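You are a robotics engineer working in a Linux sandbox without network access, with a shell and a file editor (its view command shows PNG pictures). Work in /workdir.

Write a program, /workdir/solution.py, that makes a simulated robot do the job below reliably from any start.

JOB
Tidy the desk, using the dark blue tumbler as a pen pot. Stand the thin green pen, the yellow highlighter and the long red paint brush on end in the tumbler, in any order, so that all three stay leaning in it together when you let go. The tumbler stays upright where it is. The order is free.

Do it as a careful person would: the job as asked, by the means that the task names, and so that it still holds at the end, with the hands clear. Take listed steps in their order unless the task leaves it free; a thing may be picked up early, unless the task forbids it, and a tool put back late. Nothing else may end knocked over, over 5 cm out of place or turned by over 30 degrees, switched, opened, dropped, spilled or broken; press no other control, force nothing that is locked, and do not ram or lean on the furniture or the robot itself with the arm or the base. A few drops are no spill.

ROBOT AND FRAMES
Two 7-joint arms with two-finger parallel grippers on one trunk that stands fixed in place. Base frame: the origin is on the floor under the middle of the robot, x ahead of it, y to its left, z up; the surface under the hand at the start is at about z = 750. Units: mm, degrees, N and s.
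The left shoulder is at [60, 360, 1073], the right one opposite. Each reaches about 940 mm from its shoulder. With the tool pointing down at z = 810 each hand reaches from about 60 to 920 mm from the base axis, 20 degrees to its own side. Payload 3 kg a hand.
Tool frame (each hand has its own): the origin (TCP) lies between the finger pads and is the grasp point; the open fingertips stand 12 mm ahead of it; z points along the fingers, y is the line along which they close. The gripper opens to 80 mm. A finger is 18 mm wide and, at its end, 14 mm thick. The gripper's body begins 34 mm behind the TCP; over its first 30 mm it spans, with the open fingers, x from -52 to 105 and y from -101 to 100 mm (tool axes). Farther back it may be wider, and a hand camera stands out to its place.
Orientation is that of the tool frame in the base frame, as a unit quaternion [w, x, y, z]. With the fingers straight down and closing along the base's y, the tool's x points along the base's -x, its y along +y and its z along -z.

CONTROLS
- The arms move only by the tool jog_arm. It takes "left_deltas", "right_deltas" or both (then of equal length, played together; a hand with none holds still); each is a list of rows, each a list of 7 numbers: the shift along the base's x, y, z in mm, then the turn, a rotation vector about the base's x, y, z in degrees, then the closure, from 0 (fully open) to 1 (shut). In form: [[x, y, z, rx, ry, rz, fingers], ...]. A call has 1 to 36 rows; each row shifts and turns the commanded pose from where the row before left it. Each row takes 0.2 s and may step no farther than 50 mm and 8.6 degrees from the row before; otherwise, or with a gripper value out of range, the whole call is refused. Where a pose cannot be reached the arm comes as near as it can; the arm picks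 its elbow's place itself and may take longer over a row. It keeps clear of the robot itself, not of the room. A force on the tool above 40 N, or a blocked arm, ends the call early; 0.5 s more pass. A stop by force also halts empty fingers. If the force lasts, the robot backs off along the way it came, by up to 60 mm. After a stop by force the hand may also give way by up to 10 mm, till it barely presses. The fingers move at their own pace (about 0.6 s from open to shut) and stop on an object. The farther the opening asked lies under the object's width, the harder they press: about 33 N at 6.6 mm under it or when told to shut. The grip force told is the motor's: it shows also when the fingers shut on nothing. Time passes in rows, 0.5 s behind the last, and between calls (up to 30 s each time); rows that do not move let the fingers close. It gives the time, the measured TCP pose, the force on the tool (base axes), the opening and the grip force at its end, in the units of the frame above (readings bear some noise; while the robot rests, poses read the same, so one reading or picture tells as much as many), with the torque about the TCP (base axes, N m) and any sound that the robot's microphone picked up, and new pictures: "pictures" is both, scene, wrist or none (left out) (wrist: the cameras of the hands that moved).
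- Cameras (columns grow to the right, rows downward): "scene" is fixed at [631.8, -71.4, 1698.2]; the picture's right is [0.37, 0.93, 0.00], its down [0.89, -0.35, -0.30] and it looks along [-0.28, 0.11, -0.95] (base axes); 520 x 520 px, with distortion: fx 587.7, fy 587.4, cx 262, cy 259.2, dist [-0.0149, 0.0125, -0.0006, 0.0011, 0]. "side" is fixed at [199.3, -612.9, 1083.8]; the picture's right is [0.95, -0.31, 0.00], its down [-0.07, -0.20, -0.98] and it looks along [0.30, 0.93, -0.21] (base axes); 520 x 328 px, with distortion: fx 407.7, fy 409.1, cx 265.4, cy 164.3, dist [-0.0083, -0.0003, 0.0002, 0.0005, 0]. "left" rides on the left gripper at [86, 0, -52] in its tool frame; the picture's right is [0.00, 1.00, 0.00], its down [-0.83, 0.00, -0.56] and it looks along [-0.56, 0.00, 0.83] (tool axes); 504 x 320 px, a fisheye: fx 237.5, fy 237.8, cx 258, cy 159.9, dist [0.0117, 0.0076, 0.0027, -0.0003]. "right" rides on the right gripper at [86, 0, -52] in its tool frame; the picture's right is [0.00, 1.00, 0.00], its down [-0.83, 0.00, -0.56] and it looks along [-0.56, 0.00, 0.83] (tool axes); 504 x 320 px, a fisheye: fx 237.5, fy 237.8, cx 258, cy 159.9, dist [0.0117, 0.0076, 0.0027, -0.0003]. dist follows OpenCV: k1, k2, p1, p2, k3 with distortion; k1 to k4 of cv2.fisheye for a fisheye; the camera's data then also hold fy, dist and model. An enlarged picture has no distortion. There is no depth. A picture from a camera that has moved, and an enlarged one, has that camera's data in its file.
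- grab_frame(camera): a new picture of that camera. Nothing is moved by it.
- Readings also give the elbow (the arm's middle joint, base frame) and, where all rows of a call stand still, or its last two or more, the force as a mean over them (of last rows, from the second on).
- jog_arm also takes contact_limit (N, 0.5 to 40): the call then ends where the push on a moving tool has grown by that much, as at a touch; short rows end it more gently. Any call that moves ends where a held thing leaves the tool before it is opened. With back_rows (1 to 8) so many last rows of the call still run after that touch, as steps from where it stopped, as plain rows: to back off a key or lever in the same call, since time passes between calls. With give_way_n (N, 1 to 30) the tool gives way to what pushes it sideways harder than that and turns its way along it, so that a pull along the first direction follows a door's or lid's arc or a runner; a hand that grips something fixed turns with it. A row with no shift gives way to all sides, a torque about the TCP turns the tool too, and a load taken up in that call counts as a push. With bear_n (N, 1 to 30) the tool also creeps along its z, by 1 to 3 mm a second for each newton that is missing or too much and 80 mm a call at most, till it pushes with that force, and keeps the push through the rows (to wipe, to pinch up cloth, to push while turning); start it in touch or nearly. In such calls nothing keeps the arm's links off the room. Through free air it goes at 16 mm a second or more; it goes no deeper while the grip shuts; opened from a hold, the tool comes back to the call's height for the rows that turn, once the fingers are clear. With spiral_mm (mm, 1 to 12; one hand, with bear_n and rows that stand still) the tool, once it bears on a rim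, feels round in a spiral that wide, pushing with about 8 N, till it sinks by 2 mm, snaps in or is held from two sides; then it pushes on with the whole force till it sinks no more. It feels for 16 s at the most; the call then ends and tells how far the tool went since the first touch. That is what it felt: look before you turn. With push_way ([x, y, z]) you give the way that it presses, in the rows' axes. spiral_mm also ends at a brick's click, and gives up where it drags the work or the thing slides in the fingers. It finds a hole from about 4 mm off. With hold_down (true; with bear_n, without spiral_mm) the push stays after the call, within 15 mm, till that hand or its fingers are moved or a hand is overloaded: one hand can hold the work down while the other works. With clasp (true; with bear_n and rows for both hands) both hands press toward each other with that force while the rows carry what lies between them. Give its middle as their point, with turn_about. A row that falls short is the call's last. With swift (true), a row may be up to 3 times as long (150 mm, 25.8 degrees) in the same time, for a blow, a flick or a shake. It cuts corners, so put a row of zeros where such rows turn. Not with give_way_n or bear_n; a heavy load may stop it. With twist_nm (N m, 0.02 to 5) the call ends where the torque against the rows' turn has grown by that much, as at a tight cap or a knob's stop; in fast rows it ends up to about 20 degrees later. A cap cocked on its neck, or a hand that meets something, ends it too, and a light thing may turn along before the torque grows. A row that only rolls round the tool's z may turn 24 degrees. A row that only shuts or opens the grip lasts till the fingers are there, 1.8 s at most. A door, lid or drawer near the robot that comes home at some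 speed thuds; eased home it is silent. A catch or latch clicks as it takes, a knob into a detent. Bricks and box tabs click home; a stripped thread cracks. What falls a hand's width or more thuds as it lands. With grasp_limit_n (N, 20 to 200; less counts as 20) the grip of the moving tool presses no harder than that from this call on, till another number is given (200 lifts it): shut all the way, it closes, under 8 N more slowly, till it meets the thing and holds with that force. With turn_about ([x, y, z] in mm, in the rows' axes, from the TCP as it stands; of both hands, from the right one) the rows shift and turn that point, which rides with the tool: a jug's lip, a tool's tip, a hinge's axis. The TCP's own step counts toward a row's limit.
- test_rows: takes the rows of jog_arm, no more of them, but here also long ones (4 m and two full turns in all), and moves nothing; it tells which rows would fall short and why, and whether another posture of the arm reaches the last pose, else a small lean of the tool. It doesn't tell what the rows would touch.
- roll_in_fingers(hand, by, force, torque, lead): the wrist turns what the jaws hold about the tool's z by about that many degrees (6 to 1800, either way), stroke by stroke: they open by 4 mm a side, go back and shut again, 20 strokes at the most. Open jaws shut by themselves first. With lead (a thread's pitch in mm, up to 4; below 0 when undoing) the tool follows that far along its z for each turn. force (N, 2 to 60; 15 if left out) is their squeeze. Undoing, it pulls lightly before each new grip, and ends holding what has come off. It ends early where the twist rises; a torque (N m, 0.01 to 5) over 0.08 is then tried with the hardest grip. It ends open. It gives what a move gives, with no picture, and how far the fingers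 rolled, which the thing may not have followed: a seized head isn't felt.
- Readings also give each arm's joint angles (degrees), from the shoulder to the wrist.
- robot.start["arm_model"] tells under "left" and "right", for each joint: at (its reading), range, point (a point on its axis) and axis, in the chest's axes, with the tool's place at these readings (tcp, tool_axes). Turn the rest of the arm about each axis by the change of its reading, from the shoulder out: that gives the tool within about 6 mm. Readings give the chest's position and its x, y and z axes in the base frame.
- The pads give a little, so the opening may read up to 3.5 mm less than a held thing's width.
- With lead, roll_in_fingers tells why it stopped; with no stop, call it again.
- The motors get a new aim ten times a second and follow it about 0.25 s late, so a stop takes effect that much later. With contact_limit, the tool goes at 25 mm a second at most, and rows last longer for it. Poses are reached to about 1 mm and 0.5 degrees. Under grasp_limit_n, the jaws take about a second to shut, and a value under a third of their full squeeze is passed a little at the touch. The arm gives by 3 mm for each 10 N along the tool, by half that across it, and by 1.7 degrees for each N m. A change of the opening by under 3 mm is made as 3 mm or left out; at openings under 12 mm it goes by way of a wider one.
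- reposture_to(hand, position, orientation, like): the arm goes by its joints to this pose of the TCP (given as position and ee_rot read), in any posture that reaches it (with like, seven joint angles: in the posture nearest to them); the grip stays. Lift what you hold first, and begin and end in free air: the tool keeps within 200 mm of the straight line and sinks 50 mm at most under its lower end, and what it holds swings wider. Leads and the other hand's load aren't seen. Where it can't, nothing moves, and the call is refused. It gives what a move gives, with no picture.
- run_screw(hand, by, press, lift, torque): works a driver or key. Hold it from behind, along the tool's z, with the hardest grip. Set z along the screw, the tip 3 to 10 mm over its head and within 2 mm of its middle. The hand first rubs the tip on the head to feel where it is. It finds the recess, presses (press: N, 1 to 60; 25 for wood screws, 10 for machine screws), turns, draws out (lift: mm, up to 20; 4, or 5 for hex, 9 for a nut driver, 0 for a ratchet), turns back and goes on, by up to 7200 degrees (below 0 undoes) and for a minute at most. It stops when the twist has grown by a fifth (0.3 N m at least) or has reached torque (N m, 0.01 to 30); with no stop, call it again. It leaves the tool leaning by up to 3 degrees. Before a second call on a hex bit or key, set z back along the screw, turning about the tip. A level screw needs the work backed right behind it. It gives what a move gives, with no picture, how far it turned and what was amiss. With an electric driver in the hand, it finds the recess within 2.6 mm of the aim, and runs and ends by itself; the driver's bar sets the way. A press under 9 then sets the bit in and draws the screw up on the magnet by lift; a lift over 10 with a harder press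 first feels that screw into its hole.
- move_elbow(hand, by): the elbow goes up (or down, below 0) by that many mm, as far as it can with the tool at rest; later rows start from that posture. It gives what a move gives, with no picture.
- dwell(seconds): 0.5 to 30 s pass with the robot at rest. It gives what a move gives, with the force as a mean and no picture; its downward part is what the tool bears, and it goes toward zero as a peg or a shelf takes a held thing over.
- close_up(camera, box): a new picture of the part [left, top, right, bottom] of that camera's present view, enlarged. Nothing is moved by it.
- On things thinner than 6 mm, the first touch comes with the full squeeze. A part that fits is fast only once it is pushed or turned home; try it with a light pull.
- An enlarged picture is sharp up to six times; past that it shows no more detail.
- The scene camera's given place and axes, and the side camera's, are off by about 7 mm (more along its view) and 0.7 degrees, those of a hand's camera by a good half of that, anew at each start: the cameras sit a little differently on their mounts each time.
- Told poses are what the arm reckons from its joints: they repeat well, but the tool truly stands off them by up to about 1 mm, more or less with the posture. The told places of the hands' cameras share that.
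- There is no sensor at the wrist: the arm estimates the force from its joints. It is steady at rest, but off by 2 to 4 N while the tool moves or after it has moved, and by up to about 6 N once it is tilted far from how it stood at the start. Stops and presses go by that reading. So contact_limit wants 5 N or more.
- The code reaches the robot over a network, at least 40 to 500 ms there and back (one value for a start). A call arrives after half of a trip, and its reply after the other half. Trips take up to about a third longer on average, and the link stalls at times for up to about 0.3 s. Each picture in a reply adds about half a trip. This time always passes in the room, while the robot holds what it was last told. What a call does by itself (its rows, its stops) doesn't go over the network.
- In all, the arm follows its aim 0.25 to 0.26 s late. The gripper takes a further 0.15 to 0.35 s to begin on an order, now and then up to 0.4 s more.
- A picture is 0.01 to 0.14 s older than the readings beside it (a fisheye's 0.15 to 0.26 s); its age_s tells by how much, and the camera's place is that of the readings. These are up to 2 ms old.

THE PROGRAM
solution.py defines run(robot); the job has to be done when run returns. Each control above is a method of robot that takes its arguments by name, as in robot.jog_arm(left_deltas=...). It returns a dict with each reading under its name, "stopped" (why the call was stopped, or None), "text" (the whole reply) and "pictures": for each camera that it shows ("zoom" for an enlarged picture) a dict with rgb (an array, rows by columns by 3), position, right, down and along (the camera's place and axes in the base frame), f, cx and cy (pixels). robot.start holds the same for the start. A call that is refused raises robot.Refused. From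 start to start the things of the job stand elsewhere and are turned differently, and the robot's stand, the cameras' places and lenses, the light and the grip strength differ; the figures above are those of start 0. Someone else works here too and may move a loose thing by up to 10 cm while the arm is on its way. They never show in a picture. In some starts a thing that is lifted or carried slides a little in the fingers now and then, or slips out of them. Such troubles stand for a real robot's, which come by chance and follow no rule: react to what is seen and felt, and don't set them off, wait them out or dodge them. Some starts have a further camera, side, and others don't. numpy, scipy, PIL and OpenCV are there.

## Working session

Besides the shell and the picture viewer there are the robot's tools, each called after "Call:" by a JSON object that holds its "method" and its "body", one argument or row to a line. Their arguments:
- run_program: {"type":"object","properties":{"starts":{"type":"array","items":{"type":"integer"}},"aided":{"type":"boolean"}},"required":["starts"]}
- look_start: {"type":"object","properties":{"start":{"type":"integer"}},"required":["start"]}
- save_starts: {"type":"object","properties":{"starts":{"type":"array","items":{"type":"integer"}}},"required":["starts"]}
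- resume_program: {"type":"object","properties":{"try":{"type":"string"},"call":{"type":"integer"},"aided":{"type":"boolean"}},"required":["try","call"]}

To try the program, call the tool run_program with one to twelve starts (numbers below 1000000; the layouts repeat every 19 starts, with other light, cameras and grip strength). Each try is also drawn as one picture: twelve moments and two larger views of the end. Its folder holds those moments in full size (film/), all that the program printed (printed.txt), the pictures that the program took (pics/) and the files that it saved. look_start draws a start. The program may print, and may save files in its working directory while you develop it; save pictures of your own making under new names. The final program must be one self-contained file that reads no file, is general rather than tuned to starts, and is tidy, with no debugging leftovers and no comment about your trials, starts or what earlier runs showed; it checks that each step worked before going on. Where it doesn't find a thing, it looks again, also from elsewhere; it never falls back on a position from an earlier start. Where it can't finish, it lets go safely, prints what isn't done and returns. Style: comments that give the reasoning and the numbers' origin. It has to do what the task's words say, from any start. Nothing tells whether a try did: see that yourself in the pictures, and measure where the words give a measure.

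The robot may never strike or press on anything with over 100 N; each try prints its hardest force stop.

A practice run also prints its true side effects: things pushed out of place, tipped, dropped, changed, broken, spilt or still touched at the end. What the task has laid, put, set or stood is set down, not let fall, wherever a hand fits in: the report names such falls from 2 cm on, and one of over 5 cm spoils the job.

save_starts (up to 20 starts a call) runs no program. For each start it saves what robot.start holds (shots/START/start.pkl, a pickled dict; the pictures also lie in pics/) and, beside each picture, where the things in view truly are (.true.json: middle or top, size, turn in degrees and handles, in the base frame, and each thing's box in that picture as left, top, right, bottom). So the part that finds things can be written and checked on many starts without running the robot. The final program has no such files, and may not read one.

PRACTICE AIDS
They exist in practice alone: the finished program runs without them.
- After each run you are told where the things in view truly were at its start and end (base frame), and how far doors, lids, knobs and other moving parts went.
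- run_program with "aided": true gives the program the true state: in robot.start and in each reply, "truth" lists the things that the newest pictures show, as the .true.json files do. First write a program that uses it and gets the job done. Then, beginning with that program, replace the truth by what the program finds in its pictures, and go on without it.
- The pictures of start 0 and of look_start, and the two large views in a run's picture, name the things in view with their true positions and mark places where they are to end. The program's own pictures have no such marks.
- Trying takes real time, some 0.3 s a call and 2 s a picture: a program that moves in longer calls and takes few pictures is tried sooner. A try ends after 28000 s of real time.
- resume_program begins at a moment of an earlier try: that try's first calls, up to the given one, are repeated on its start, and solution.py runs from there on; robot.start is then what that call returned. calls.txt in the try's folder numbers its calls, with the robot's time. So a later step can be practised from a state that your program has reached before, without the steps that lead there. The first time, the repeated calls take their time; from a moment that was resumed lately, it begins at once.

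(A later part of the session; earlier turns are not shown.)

Call:
{"method": "run_program", "body": {
  "starts": [1910,1911,1912,1913,1918,1922,1917]
}}

```text
start 1910: the program ran to its end; ended at 525 s after 405 calls; force stops 0; side effects: none; picture: runs/015_start1910/film.png
truly, at the start (base frame, mm): pen middle [426.0, 40.0, 755.0], turned 15.0 degrees; travel tumbler middle [559.0, 23.0, 808.0], turned -73.0 degrees; highlighter middle [421.0, -67.0, 758.0], turned -152.0 degrees; paint brush middle [473.0, 170.0, 756.0], turned 8.0 degrees; lower boom arm middle [700.0, -206.0, 1029.0], turned to -0.0 degrees (shut -25.0, open 20.0); upper boom arm middle [698.0, 82.0, 1251.0], turned to -0.0 degrees (shut -20.0, open 45.0); microphone middle [700.0, 497.0, 1174.0], turned to -0.0 degrees (shut -35.0, open 35.0); boom swivel middle [700.0, -215.0, 806.0], turned to -0.0 degrees (shut -20.0, open 75.0); knotted sock middle [699.0, -211.0, 780.0]; computer mouse middle [515.0, 412.0, 773.0], turned -82.0 degrees; leather wallet middle [713.0, 113.0, 757.0]; knotted sock middle [613.0, -227.0, 696.0]
truly, at the end (base frame, mm): pen middle [553.0, 31.0, 818.0], turned -111.0 degrees; travel tumbler middle [559.0, 23.0, 808.0], turned -73.0 degrees; highlighter middle [567.0, 34.0, 815.0], turned 56.0 degrees; paint brush middle [539.0, 19.0, 840.0], turned 158.0 degrees; lower boom arm middle [700.0, -206.0, 1029.0], turned to -0.0 degrees (shut -25.0, open 20.0); microphone middle [700.0, 497.0, 1174.0], turned to -0.0 degrees (shut -35.0, open 35.0); mouse wheel middle [545.0, 416.0, 784.0], turned to 0.0 degrees (shut 0.0, open 360.0); computer mouse middle [515.0, 412.0, 773.0], turned -82.0 degrees; black keyboard mute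 key middle [500.0, 572.0, 774.0], slid to -0.0 (shut 0.0, open 4.0); black keyboard number pad enter key middle [519.0, 572.0, 774.0], slid to -0.0 (shut 0.0, open 4.0); black keyboard number pad dot key middle [500.0, 591.0, 774.0], slid to -0.0 (shut 0.0, open 4.0); black keyboard calc key middle [538.0, 573.0, 774.0], slid to -0.0 (shut 0.0, open 4.0); black keyboard number pad three key middle [519.0, 591.0, 774.0], slid to -0.0 (shut 0.0, open 4.0); black keyboard plus key middle [557.0, 573.0, 774.0], slid to -0.0 (shut 0.0, open 4.0); black keyboard number pad zero key middle [499.0, 610.0, 774.0], slid to -0.0 (shut 0.0, open 4.0); black keyboard number pad six key middle [538.0, 592.0, 774.0], slid to -0.0 (shut 0.0, open 4.0)
truly, parts that move: lower boom arm turns from -25 (shut) to 20 (open) degrees: -0 at the start, -0 to -0 on the way, -0 at the end; upper boom arm turns from -20 (shut) to 45 (open) degrees: -0 at the start, -0 to -0 on the way, -0 at the end; microphone turns from -35 (shut) to 35 (open) degrees: -0 at the start, -0 to -0 on the way, -0 at the end; boom swivel turns from -20 (shut) to 75 (open) degrees: -0 at the start, -0 to -0 on the way, -0 at the end; black keyboard mute key slides from 0 (shut) to 4 (open) mm: -0 at the start, -0 to -0 on the way, -0 at the end; black keyboard number pad enter key slides from 0 (shut) to 4 (open) mm: -0 at the start, -0 to -0 on the way, -0 at the end; black keyboard number pad dot key slides from 0 (shut) to 4 (open) mm: -0 at the start, -0 to -0 on the way, -0 at the end; black keyboard calc key slides from 0 (shut) to 4 (open) mm: -0 at the start, -0 to -0 on the way, -0 at the end
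[63] Fetching the highlighter: the highlighter is not where it was seen
[262] Fetching the paint brush: stopped in row 3 (left hand): the held thing left the tool; 
[275] shifting paint brush [474. 165.] -2
[405] Done: all three stand in the tumbler.
cpu 79.1

start 1911: the program ran to its end; ended at 414 s after 267 calls; force stops 0; side effects: none; picture: runs/015_start1911/film.png
truly, at the start (base frame, mm): pen middle [521.0, 210.0, 755.0], turned 14.0 degrees; travel tumbler middle [511.0, -15.0, 808.0], turned 109.0 degrees; highlighter middle [424.0, -136.0, 758.0], turned 104.0 degrees; paint brush middle [422.0, 144.0, 756.0], turned -92.0 degrees; lower boom arm middle [650.0, -206.0, 1029.0], turned to -0.0 degrees (shut -25.0, open 20.0); microphone middle [650.0, 497.0, 1174.0], turned to -0.0 degrees (shut -35.0, open 35.0); upper boom arm middle [648.0, 82.0, 1251.0], turned to -0.0 degrees (shut -20.0, open 45.0); boom swivel middle [650.0, -215.0, 806.0], turned to -0.0 degrees (shut -20.0, open 75.0); computer mouse middle [465.0, 412.0, 773.0], turned -82.0 degrees; knotted sock middle [649.0, -211.0, 780.0]; black keyboard plus key middle [507.0, 573.0, 774.0], slid to -0.0 (shut 0.0, open 4.0); black keyboard number pad minus key middle [526.0, 574.0, 774.0], slid to -0.0 (shut 0.0, open 4.0); black keyboard calc key middle [488.0, 573.0, 774.0], slid to -0.0 (shut 0.0, open 4.0); black keyboard rec key middle [545.0, 574.0, 774.0], slid to -0.0 (shut 0.0, open 4.0); black keyboard number pad enter key middle [469.0, 572.0, 774.0], slid to -0.0 (shut 0.0, open 4.0); black keyboard mute key middle [450.0, 572.0, 774.0], slid to -0.0 (shut 0.0, open 4.0)
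truly, at the end (base frame, mm): pen middle [513.0, -29.0, 819.0], turned 36.0 degrees; travel tumbler middle [510.0, -16.0, 808.0], turned 110.0 degrees; highlighter middle [512.0, -8.0, 814.0], turned -101.0 degrees; paint brush middle [500.0, 3.0, 841.0], turned 76.0 degrees; lower boom arm middle [650.0, -206.0, 1029.0], turned to -0.0 degrees (shut -25.0, open 20.0); microphone middle [650.0, 497.0, 1174.0], turned to -0.0 degrees (shut -35.0, open 35.0); mouse wheel middle [495.0, 416.0, 784.0], turned to 0.0 degrees (shut 0.0, open 360.0); computer mouse middle [465.0, 412.0, 773.0], turned -82.0 degrees; black keyboard mute key middle [450.0, 572.0, 774.0], slid to -0.0 (shut 0.0, open 4.0); black keyboard number pad enter key middle [469.0, 572.0, 774.0], slid to -0.0 (shut 0.0, open 4.0); boom swivel middle [650.0, -215.0, 806.0], turned to -0.0 degrees (shut -20.0, open 75.0); black keyboard calc key middle [488.0, 573.0, 774.0], slid to -0.0 (shut 0.0, open 4.0); black keyboard number pad dot key middle [450.0, 591.0, 774.0], slid to -0.0 (shut 0.0, open 4.0); black keyboard plus key middle [507.0, 573.0, 774.0], slid to -0.0 (shut 0.0, open 4.0); black keyboard number pad three key middle [469.0, 591.0, 774.0], slid to -0.0 (shut 0.0, open 4.0); black keyboard number pad minus key middle [526.0, 574.0, 774.0], slid to -0.0 (shut 0.0, open 4.0)
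truly, parts that move: lower boom arm turns from -25 (shut) to 20 (open) degrees: -0 at the start, -0 to -0 on the way, -0 at the end; microphone turns from -35 (shut) to 35 (open) degrees: -0 at the start, -0 to -0 on the way, -0 at the end; upper boom arm turns from -20 (shut) to 45 (open) degrees: -0 at the start, -0 to -0 on the way, -0 at the end; boom swivel turns from -20 (shut) to 75 (open) degrees: -0 at the start, -0 to -0 on the way, -0 at the end; black keyboard plus key slides from 0 (shut) to 4 (open) mm: -0 at the start, -0 to -0 on the way, -0 at the end; black keyboard number pad minus key slides from 0 (shut) to 4 (open) mm: -0 at the start, -0 to -0 on the way, -0 at the end; black keyboard calc key slides from 0 (shut) to 4 (open) mm: -0 at the start, -0 to -0 on the way, -0 at the end; black keyboard rec key slides from 0 (shut) to 4 (open) mm: -0 at the start, -0 to -0 on the way, -0 at the end
[267] Done: all three stand in the tumbler.
cpu 41.2

start 1912: the program ran to its end; ended at 423 s after 261 calls; force stops 0; side effects: none; picture: runs/015_start1912/film.png
truly, at the start (base frame, mm): pen middle [361.0, 87.0, 755.0], turned 70.0 degrees; travel tumbler middle [533.0, -98.0, 808.0], turned 3.0 degrees; highlighter middle [432.0, 107.0, 758.0], turned -81.0 degrees; paint brush middle [538.0, 111.0, 756.0], turned 53.0 degrees; lower boom arm middle [650.0, -206.0, 1029.0], turned to -0.0 degrees (shut -25.0, open 20.0); upper boom arm middle [648.0, 82.0, 1251.0], turned to -0.0 degrees (shut -20.0, open 45.0); microphone middle [650.0, 497.0, 1174.0], turned to -0.0 degrees (shut -35.0, open 35.0); computer mouse middle [465.0, 412.0, 773.0], turned -82.0 degrees; boom swivel middle [650.0, -215.0, 806.0],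 turned to -0.0 degrees (shut -20.0, open 75.0); knotted sock middle [649.0, -211.0, 780.0]; leather wallet middle [663.0, 114.0, 757.0]
truly, at the end (base frame, mm): pen middle [526.0, -101.0, 818.0], turned 82.0 degrees; travel tumbler middle [534.0, -97.0, 808.0], turned 3.0 degrees; highlighter middle [535.0, -109.0, 814.0], turned -69.0 degrees; paint brush middle [552.0, -110.0, 841.0], turned -76.0 degrees; lower boom arm middle [650.0, -206.0, 1029.0], turned to -0.0 degrees (shut -25.0, open 20.0); microphone middle [650.0, 497.0, 1174.0], turned to -0.0 degrees (shut -35.0, open 35.0); computer mouse middle [465.0, 412.0, 773.0], turned -82.0 degrees; black keyboard mute key middle [450.0, 572.0, 774.0], slid to -0.0 (shut 0.0, open 4.0); black keyboard number pad enter key middle [469.0, 572.0, 774.0], slid to -0.0 (shut 0.0, open 4.0); boom swivel middle [650.0, -215.0, 806.0], turned to -0.0 degrees (shut -20.0, open 75.0); black keyboard calc key middle [488.0, 573.0, 774.0], slid to -0.0 (shut 0.0, open 4.0); black keyboard number pad dot key middle [449.0, 591.0, 774.0], slid to -0.0 (shut 0.0, open 4.0); black keyboard plus key middle [507.0, 573.0, 774.0], slid to -0.0 (shut 0.0, open 4.0); black keyboard number pad three key middle [468.0, 591.0, 774.0], slid to -0.0 (shut 0.0, open 4.0); black keyboard number pad minus key middle [526.0, 574.0, 774.0], slid to -0.0 (shut 0.0, open 4.0); black keyboard number pad six key middle [487.0, 592.0, 774.0], slid to -0.0 (shut 0.0, open 4.0)
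truly, parts that move: lower boom arm turns from -25 (shut) to 20 (open) degrees: -0 at the start, -0 to -0 on the way, -0 at the end; upper boom arm turns from -20 (shut) to 45 (open) degrees: -0 at the start, -0 to -0 on the way, -0 at the end; microphone turns from -35 (shut) to 35 (open) degrees: -0 at the start, -0 to -0 on the way, -0 at the end; boom swivel turns from -20 (shut) to 75 (open) degrees: -0 at the start, -0 to -0 on the way, -0 at the end; black keyboard mute key slides from 0 (shut) to 4 (open) mm: -0 at the start, -0 to -0 on the way, -0 at the end; black keyboard number pad enter key slides from 0 (shut) to 4 (open) mm: -0 at the start, -0 to -0 on the way, -0 at the end; black keyboard calc key slides from 0 (shut) to 4 (open) mm: -0 at the start, -0 to -0 on the way, -0 at the end; black keyboard number pad dot key slides from 0 (shut) to 4 (open) mm: -0 at the start, -0 to -0 on the way, -0 at the end
[61] Fetching the highlighter: the highlighter is not where it was seen
[261] Done: all three stand in the tumbler.
cpu 53.4

start 1913: the program ran to its end; ended at 549 s after 447 calls; force stops 0; side effects: none; picture: runs/015_start1913/film.png
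truly, at the start (base frame, mm): pen middle [363.0, -95.0, 755.0], turned 43.0 degrees; travel tumbler middle [416.0, 86.0, 808.0], turned 37.0 degrees; highlighter middle [615.0, -93.0, 758.0], turned 118.0 degrees; paint brush middle [399.0, 172.0, 756.0], turned -1.0 degrees; lower boom arm middle [650.0, -256.0, 1029.0], turned to -0.0 degrees (shut -25.0, open 20.0); upper boom arm middle [648.0, 32.0, 1251.0], turned to -0.0 degrees (shut -20.0, open 45.0); microphone middle [650.0, 447.0, 1174.0], turned to -0.0 degrees (shut -35.0, open 35.0); mouse wheel middle [495.0, 366.0, 784.0], turned to 0.0 degrees (shut 0.0, open 360.0); computer mouse middle [465.0, 362.0, 773.0], turned -82.0 degrees; boom swivel middle [650.0, -265.0, 806.0], turned to -0.0 degrees (shut -20.0, open 75.0)
truly, at the end (base frame, mm): pen middle [414.0, 73.0, 818.0], turned 16.0 degrees; travel tumbler middle [416.0, 86.0, 808.0], turned 37.0 degrees; highlighter middle [424.0, 94.0, 814.0], turned -148.0 degrees; paint brush middle [407.0, 103.0, 840.0], turned 89.0 degrees; lower boom arm middle [650.0, -256.0, 1029.0], turned to -0.0 degrees (shut -25.0, open 20.0); microphone middle [650.0, 447.0, 1174.0], turned to -0.0 degrees (shut -35.0, open 35.0); mouse wheel middle [495.0, 366.0, 784.0], turned to -0.0 degrees (shut 0.0, open 360.0); computer mouse middle [465.0, 362.0, 773.0], turned -82.0 degrees; black keyboard mute key middle [450.0, 522.0, 774.0], slid to -0.0 (shut 0.0, open 4.0); black keyboard number pad enter key middle [469.0, 522.0, 774.0], slid to -0.0 (shut 0.0, open 4.0); black keyboard calc key middle [488.0, 523.0, 774.0], slid to -0.0 (shut 0.0, open 4.0); black keyboard number pad dot key middle [450.0, 541.0, 774.0], slid to -0.0 (shut 0.0, open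 4.0); black keyboard number pad three key middle [469.0, 541.0, 774.0], slid to -0.0 (shut 0.0, open 4.0); black keyboard plus key middle [507.0, 523.0, 774.0], slid to -0.0 (shut 0.0, open 4.0); black keyboard number pad six key middle [488.0, 542.0, 774.0], slid to -0.0 (shut 0.0, open 4.0); black keyboard number pad minus key middle [526.0, 524.0, 774.0], slid to -0.0 (shut 0.0, open 4.0)
truly, parts that move: lower boom arm turns from -25 (shut) to 20 (open) degrees: -0 at the start, -0 to -0 on the way, -0 at the end; upper boom arm turns from -20 (shut) to 45 (open) degrees: -0 at the start, -0 to -0 on the way, -0 at the end; microphone turns from -35 (shut) to 35 (open) degrees: -0 at the start, -0 to -0 on the way, -0 at the end; mouse wheel turns from 0 (shut) to 360 (open) degrees: 0 at the start, 0 to 0 on the way, -0 at the end; boom swivel turns from -20 (shut) to 75 (open) degrees: -0 at the start, -0 to -0 on the way, -0 at the end; black keyboard mute key slides from 0 (shut) to 4 (open) mm: -0 at the start, -0 to -0 on the way, -0 at the end; black keyboard number pad enter key slides from 0 (shut) to 4 (open) mm: -0 at the start, -0 to -0 on the way, -0 at the end; black keyboard calc key slides from 0 (shut) to 4 (open) mm: -0 at the start, -0 to -0 on the way, -0 at the end
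[130] Fetching the highlighter: the highlighter could not be brought down to the tumbler's floor
[177] Fetching the highlighter: the highlighter is not where it was seen
[190] shifting highlighter [542. 121.] 61
[447] Done: all three stand in the tumbler.
cpu 82.2

start 1918: the program ran to its end; ended at 485 s after 346 calls; force stops 0; side effects: none; picture: runs/015_start1918/film.png
truly, at the start (base frame, mm): pen middle [513.0, -94.0, 755.0], turned 141.0 degrees; travel tumbler middle [498.0, 42.0, 808.0], turned -156.0 degrees; highlighter middle [409.0, -21.0, 758.0], turned -82.0 degrees; paint brush middle [362.0, -48.0, 756.0], turned -94.0 degrees; upper boom arm middle [648.0, 82.0, 1251.0], turned to -0.0 degrees (shut -20.0, open 45.0); lower boom arm middle [650.0, -206.0, 1029.0], turned to -0.0 degrees (shut -25.0, open 20.0); boom swivel middle [650.0, -215.0, 806.0], turned to -0.0 degrees (shut -20.0, open 75.0); microphone middle [650.0, 497.0, 1174.0], turned to -0.0 degrees (shut -35.0, open 35.0); knotted sock middle [649.0, -211.0, 780.0]; leather wallet middle [663.0, 113.0, 757.0]; studio speaker middle [888.0, 45.0, 930.0], turned -115.0 degrees
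truly, at the end (base frame, mm): pen middle [506.0, 28.0, 819.0], turned 51.0 degrees; travel tumbler middle [498.0, 41.0, 808.0], turned -156.0 degrees; highlighter middle [497.0, 54.0, 814.0], turned 65.0 degrees; paint brush middle [507.0, 48.0, 842.0], turned 51.0 degrees; lower boom arm middle [650.0, -206.0, 1029.0], turned to -0.0 degrees (shut -25.0, open 20.0); microphone middle [650.0, 497.0, 1174.0], turned to -0.0 degrees (shut -35.0, open 35.0); mouse wheel middle [495.0, 416.0, 784.0], turned to 0.0 degrees (shut 0.0, open 360.0); computer mouse middle [465.0, 412.0, 773.0], turned -82.0 degrees; black keyboard mute key middle [450.0, 572.0, 774.0], slid to -0.0 (shut 0.0, open 4.0); black keyboard number pad enter key middle [469.0, 572.0, 774.0], slid to -0.0 (shut 0.0, open 4.0); boom swivel middle [650.0, -215.0, 806.0], turned to -0.0 degrees (shut -20.0, open 75.0); black keyboard calc key middle [488.0, 573.0, 774.0], slid to -0.0 (shut 0.0, open 4.0); black keyboard number pad dot key middle [450.0, 591.0, 774.0], slid to -0.0 (shut 0.0, open 4.0); black keyboard plus key middle [507.0, 573.0, 774.0], slid to -0.0 (shut 0.0, open 4.0); black keyboard number pad three key middle [469.0, 591.0, 774.0], slid to -0.0 (shut 0.0, open 4.0); black keyboard number pad minus key middle [526.0, 574.0, 774.0], slid to -0.0 (shut 0.0, open 4.0)
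truly, parts that move: upper boom arm turns from -20 (shut) to 45 (open) degrees: -0 at the start, -0 to -0 on the way, -0 at the end; lower boom arm turns from -25 (shut) to 20 (open) degrees: -0 at the start, -0 to -0 on the way, -0 at the end; boom swivel turns from -20 (shut) to 75 (open) degrees: -0 at the start, -0 to -0 on the way, -0 at the end; microphone turns from -35 (shut) to 35 (open) degrees: -0 at the start, -0 to -0 on the way, -0 at the end; black keyboard mute key slides from 0 (shut) to 4 (open) mm: -0 at the start, -0 to -0 on the way, -0 at the end; black keyboard number pad enter key slides from 0 (shut) to 4 (open) mm: -0 at the start, -0 to -0 on the way, -0 at the end; black keyboard calc key slides from 0 (shut) to 4 (open) mm: -0 at the start, -0 to -0 on the way, -0 at the end; black keyboard number pad dot key slides from 0 (shut) to 4 (open) mm: -0 at the start, -0 to -0 on the way, -0 at the end
[59] Fetching the highlighter: the highlighter is not where it was seen
[166] shifting pen [511. -96.] 140
[346] Done: all three stand in the tumbler.
cpu 71.4

start 1922: the program ran to its end; ended at 518 s after 308 calls; force stops 0; side effects: none; picture: runs/015_start1922/film.png
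truly, at the start (base frame, mm): pen middle [374.0, -125.0, 755.0], turned 88.0 degrees; travel tumbler middle [471.0, 17.0, 808.0], turned 76.0 degrees; highlighter middle [351.0, 70.0, 758.0], turned -162.0 degrees; paint brush middle [372.0, 130.0, 756.0], turned 0.0 degrees; lower boom arm middle [650.0, -206.0, 1029.0], turned to -0.0 degrees (shut -25.0, open 20.0); microphone middle [650.0, 497.0, 1174.0], turned to -0.0 degrees (shut -35.0, open 35.0); upper boom arm middle [648.0, 82.0, 1251.0], turned to -0.0 degrees (shut -20.0, open 45.0); computer mouse middle [465.0, 412.0, 773.0], turned -82.0 degrees; leather wallet middle [663.0, 114.0, 757.0]; boom swivel middle [650.0, -215.0, 806.0], turned to -0.0 degrees (shut -20.0, open 75.0); knotted sock middle [649.0, -211.0, 780.0]
truly, at the end (base frame, mm): pen middle [477.0, 31.0, 819.0], turned -48.0 degrees; travel tumbler middle [471.0, 17.0, 808.0], turned 76.0 degrees; highlighter middle [471.0, 3.0, 815.0], turned -70.0 degrees; paint brush middle [486.0, 8.0, 839.0], turned -44.0 degrees; lower boom arm middle [650.0, -206.0, 1029.0], turned to -0.0 degrees (shut -25.0, open 20.0); microphone middle [650.0, 497.0, 1174.0], turned to -0.0 degrees (shut -35.0, open 35.0); mouse wheel middle [495.0, 416.0, 784.0], turned to 0.0 degrees (shut 0.0, open 360.0); computer mouse middle [465.0, 412.0, 773.0], turned -82.0 degrees; black keyboard mute key middle [450.0, 572.0, 774.0], slid to -0.0 (shut 0.0, open 4.0); black keyboard number pad enter key middle [469.0, 572.0, 774.0], slid to -0.0 (shut 0.0, open 4.0); black keyboard calc key middle [488.0, 573.0, 774.0], slid to -0.0 (shut 0.0, open 4.0); boom swivel middle [650.0, -215.0, 806.0], turned to -0.0 degrees (shut -20.0, open 75.0); black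 keyboard number pad dot key middle [449.0, 591.0, 774.0], slid to -0.0 (shut 0.0, open 4.0); black keyboard plus key middle [507.0, 573.0, 774.0], slid to -0.0 (shut 0.0, open 4.0); black keyboard number pad three key middle [468.0, 591.0, 774.0], slid to -0.0 (shut 0.0, open 4.0); black keyboard number pad minus key middle [526.0, 574.0, 774.0], slid to -0.0 (shut 0.0, open 4.0)
truly, parts that move: lower boom arm turns from -25 (shut) to 20 (open) degrees: -0 at the start, -0 to -0 on the way, -0 at the end; microphone turns from -35 (shut) to 35 (open) degrees: -0 at the start, -0 to -0 on the way, -0 at the end; upper boom arm turns from -20 (shut) to 45 (open) degrees: -0 at the start, -0 to -0 on the way, -0 at the end; boom swivel turns from -20 (shut) to 75 (open) degrees: -0 at the start, -0 to -0 on the way, -0 at the end; black keyboard mute key slides from 0 (shut) to 4 (open) mm: -0 at the start, -0 to -0 on the way, -0 at the end; black keyboard number pad enter key slides from 0 (shut) to 4 (open) mm: -0 at the start, -0 to -0 on the way, -0 at the end; black keyboard calc key slides from 0 (shut) to 4 (open) mm: -0 at the start, -0 to -0 on the way, -0 at the end; black keyboard number pad dot key slides from 0 (shut) to 4 (open) mm: -0 at the start, -0 to -0 on the way, -0 at the end
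[70] Fetching the highlighter: stopped in row 4 (left hand): the held thing left the tool; 
[207] shifting paint brush [372. 129.] 0
[308] Done: all three stand in the tumbler.
cpu 57.3

start 1917: the program ran to its end; ended at 603 s after 366 calls; force stops 0; side effects: none; picture: runs/015_start1917/film.png
truly, at the start (base frame, mm): pen middle [448.0, -1.0, 755.0], turned 142.0 degrees; travel tumbler middle [616.0, -42.0, 808.0], turned -102.0 degrees; highlighter middle [473.0, -155.0, 758.0], turned -104.0 degrees; paint brush middle [439.0, 156.0, 756.0], turned 162.0 degrees; lower boom arm middle [650.0, -206.0, 1029.0], turned to -0.0 degrees (shut -25.0, open 20.0); upper boom arm middle [648.0, 82.0, 1251.0], turned to -0.0 degrees (shut -20.0, open 45.0); boom swivel middle [650.0, -215.0, 806.0], turned to -0.0 degrees (shut -20.0, open 75.0); knotted sock middle [649.0, -211.0, 780.0]; microphone middle [650.0, 497.0, 1174.0], turned to -0.0 degrees (shut -35.0, open 35.0); knotted sock middle [563.0, -227.0, 696.0]; leather wallet middle [663.0, 114.0, 757.0]
truly, at the end (base frame, mm): pen middle [617.0, -62.0, 822.0], turned 51.0 degrees; travel tumbler middle [616.0, -42.0, 808.0], turned -102.0 degrees; highlighter middle [626.0, -35.0, 814.0], turned 21.0 degrees; paint brush middle [608.0, -26.0, 839.0], turned 96.0 degrees; lower boom arm middle [650.0, -206.0, 1029.0], turned to -0.0 degrees (shut -25.0, open 20.0); microphone middle [650.0, 497.0, 1174.0], turned to -0.0 degrees (shut -35.0, open 35.0); mouse wheel middle [495.0, 416.0, 784.0], turned to 0.0 degrees (shut 0.0, open 360.0); computer mouse middle [465.0, 412.0, 773.0], turned -82.0 degrees; boom swivel middle [650.0, -215.0, 806.0], turned to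 -0.0 degrees (shut -20.0, open 75.0); knotted sock middle [649.0, -211.0, 780.0]; upper boom arm middle [648.0, 82.0, 1251.0], turned to -0.0 degrees (shut -20.0, open 45.0); knotted sock middle [563.0, -227.0, 696.0]
truly, parts that move: lower boom arm turns from -25 (shut) to 20 (open) degrees: -0 at the start, -0 to -0 on the way, -0 at the end; upper boom arm turns from -20 (shut) to 45 (open) degrees: -0 at the start, -0 to -0 on the way, -0 at the end; boom swivel turns from -20 (shut) to 75 (open) degrees: -0 at the start, -0 to -0 on the way, -0 at the end; microphone turns from -35 (shut) to 35 (open) degrees: -0 at the start, -0 to -0 on the way, -0 at the end; black keyboard mute key slides from 0 (shut) to 4 (open) mm: -0 at the start, -0 to -0 on the way, -0 at the end; black keyboard number pad enter key slides from 0 (shut) to 4 (open) mm: -0 at the start, -0 to -0 on the way, -0 at the end; black keyboard calc key slides from 0 (shut) to 4 (open) mm: -0 at the start, -0 to -0 on the way, -0 at the end; black keyboard number pad dot key slides from 0 (shut) to 4 (open) mm: -0 at the start, -0 to -0 on the way, -0 at the end
[122] shifting pen [446.  -2.] 141
[133] Fetching the pen: the pen is not where it was seen
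[232] Fetching the paint brush: stopped in row 4 (right hand): the held thing left the tool; 
[278]    [278 t=473.3] heard: thud
[278] Fetching the paint brush: stopped in row 3 (right hand): the held thing left the tool; 
[366] Done: all three stand in the tumbler.
cpu 98.1
```

```bash
cd /workdir; ls; ls dev runs; wc -l dev/p*.py; cat dev/build.sh
```

```text
dev
m.png
m1.png
m2.png
m_left.png
m_right.png
m_scene.png
m_side.png
pics
runs
shots
solution.py
start0
tab.py
dev:
a1.py
a10.py
a11.py
a12.py
a13.py
a14.py
a15.py
a2.py
a3.py
a4.py
a5.py
a6.py
a7.py
a8.py
a9.py
b1.py
b10.py
b11.py
b12.py
b13.py
b14.py
b15.py
b2.py
b3.py
b4.py
b5.py
b6.py
b7.py
b8.py
b9.py
base.py
build.sh
c1.py
c2.py
c3.py
c4.py
c5.py
c6.py
cam.py
d1.py
d2.py
d3.py
d4.py
d5.py
d6.py
e1.py
e2.py
e3.py
e4.py
e5.py
kin.py
layouts.pkl
ld.py
mock.py
mont.py
mounts.pkl
old1
old2
p1.py
p2.py
p2b.py
p3.py
p4.py
rec.py
replay.py
show.py
sim.py
state.py
tw.py

runs:
002_start0
003_start10
004_start0
004_start1
004_start10
004_start11
004_start2
004_start3
004_start4
004_start5
004_start6
004_start7
004_start8
004_start9
005_start1
006_start0
006_start2
006_start3
006_start4
006_start5
006_start6
006_start7
006_start8
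007_start1
008_start0
008_start12
008_start13
008_start16
008_start18
008_start2
008_start4
008_start6
009_start1
010_start0
010_start12
010_start13
010_start16
010_start17
010_start4
011_start14
011_start15
011_start21
011_start25
011_start35
011_start36
012_start1
013_start1900
013_start1901
013_start1903
013_start1904
013_start1905
013_start1907
013_start1908
013_start1909
014_start3
015_start1910
015_start1911
015_start1912
015_start1913
015_start1917
015_start1918
015_start1922
  435 dev/p1.py
  143 dev/p2.py
  242 dev/p2b.py
  308 dev/p3.py
  346 dev/p4.py
 1474 total
#!/bin/bash
cd /workdir; cat dev/p1.py dev/p2.py dev/p2b.py dev/p3.py dev/p4.py > solution.py
[ "$1" = rec ] && cat dev/rec.py >> solution.py
python3 -c "import ast;ast.parse(open('solution.py').read())"; wc -l solution.py
```

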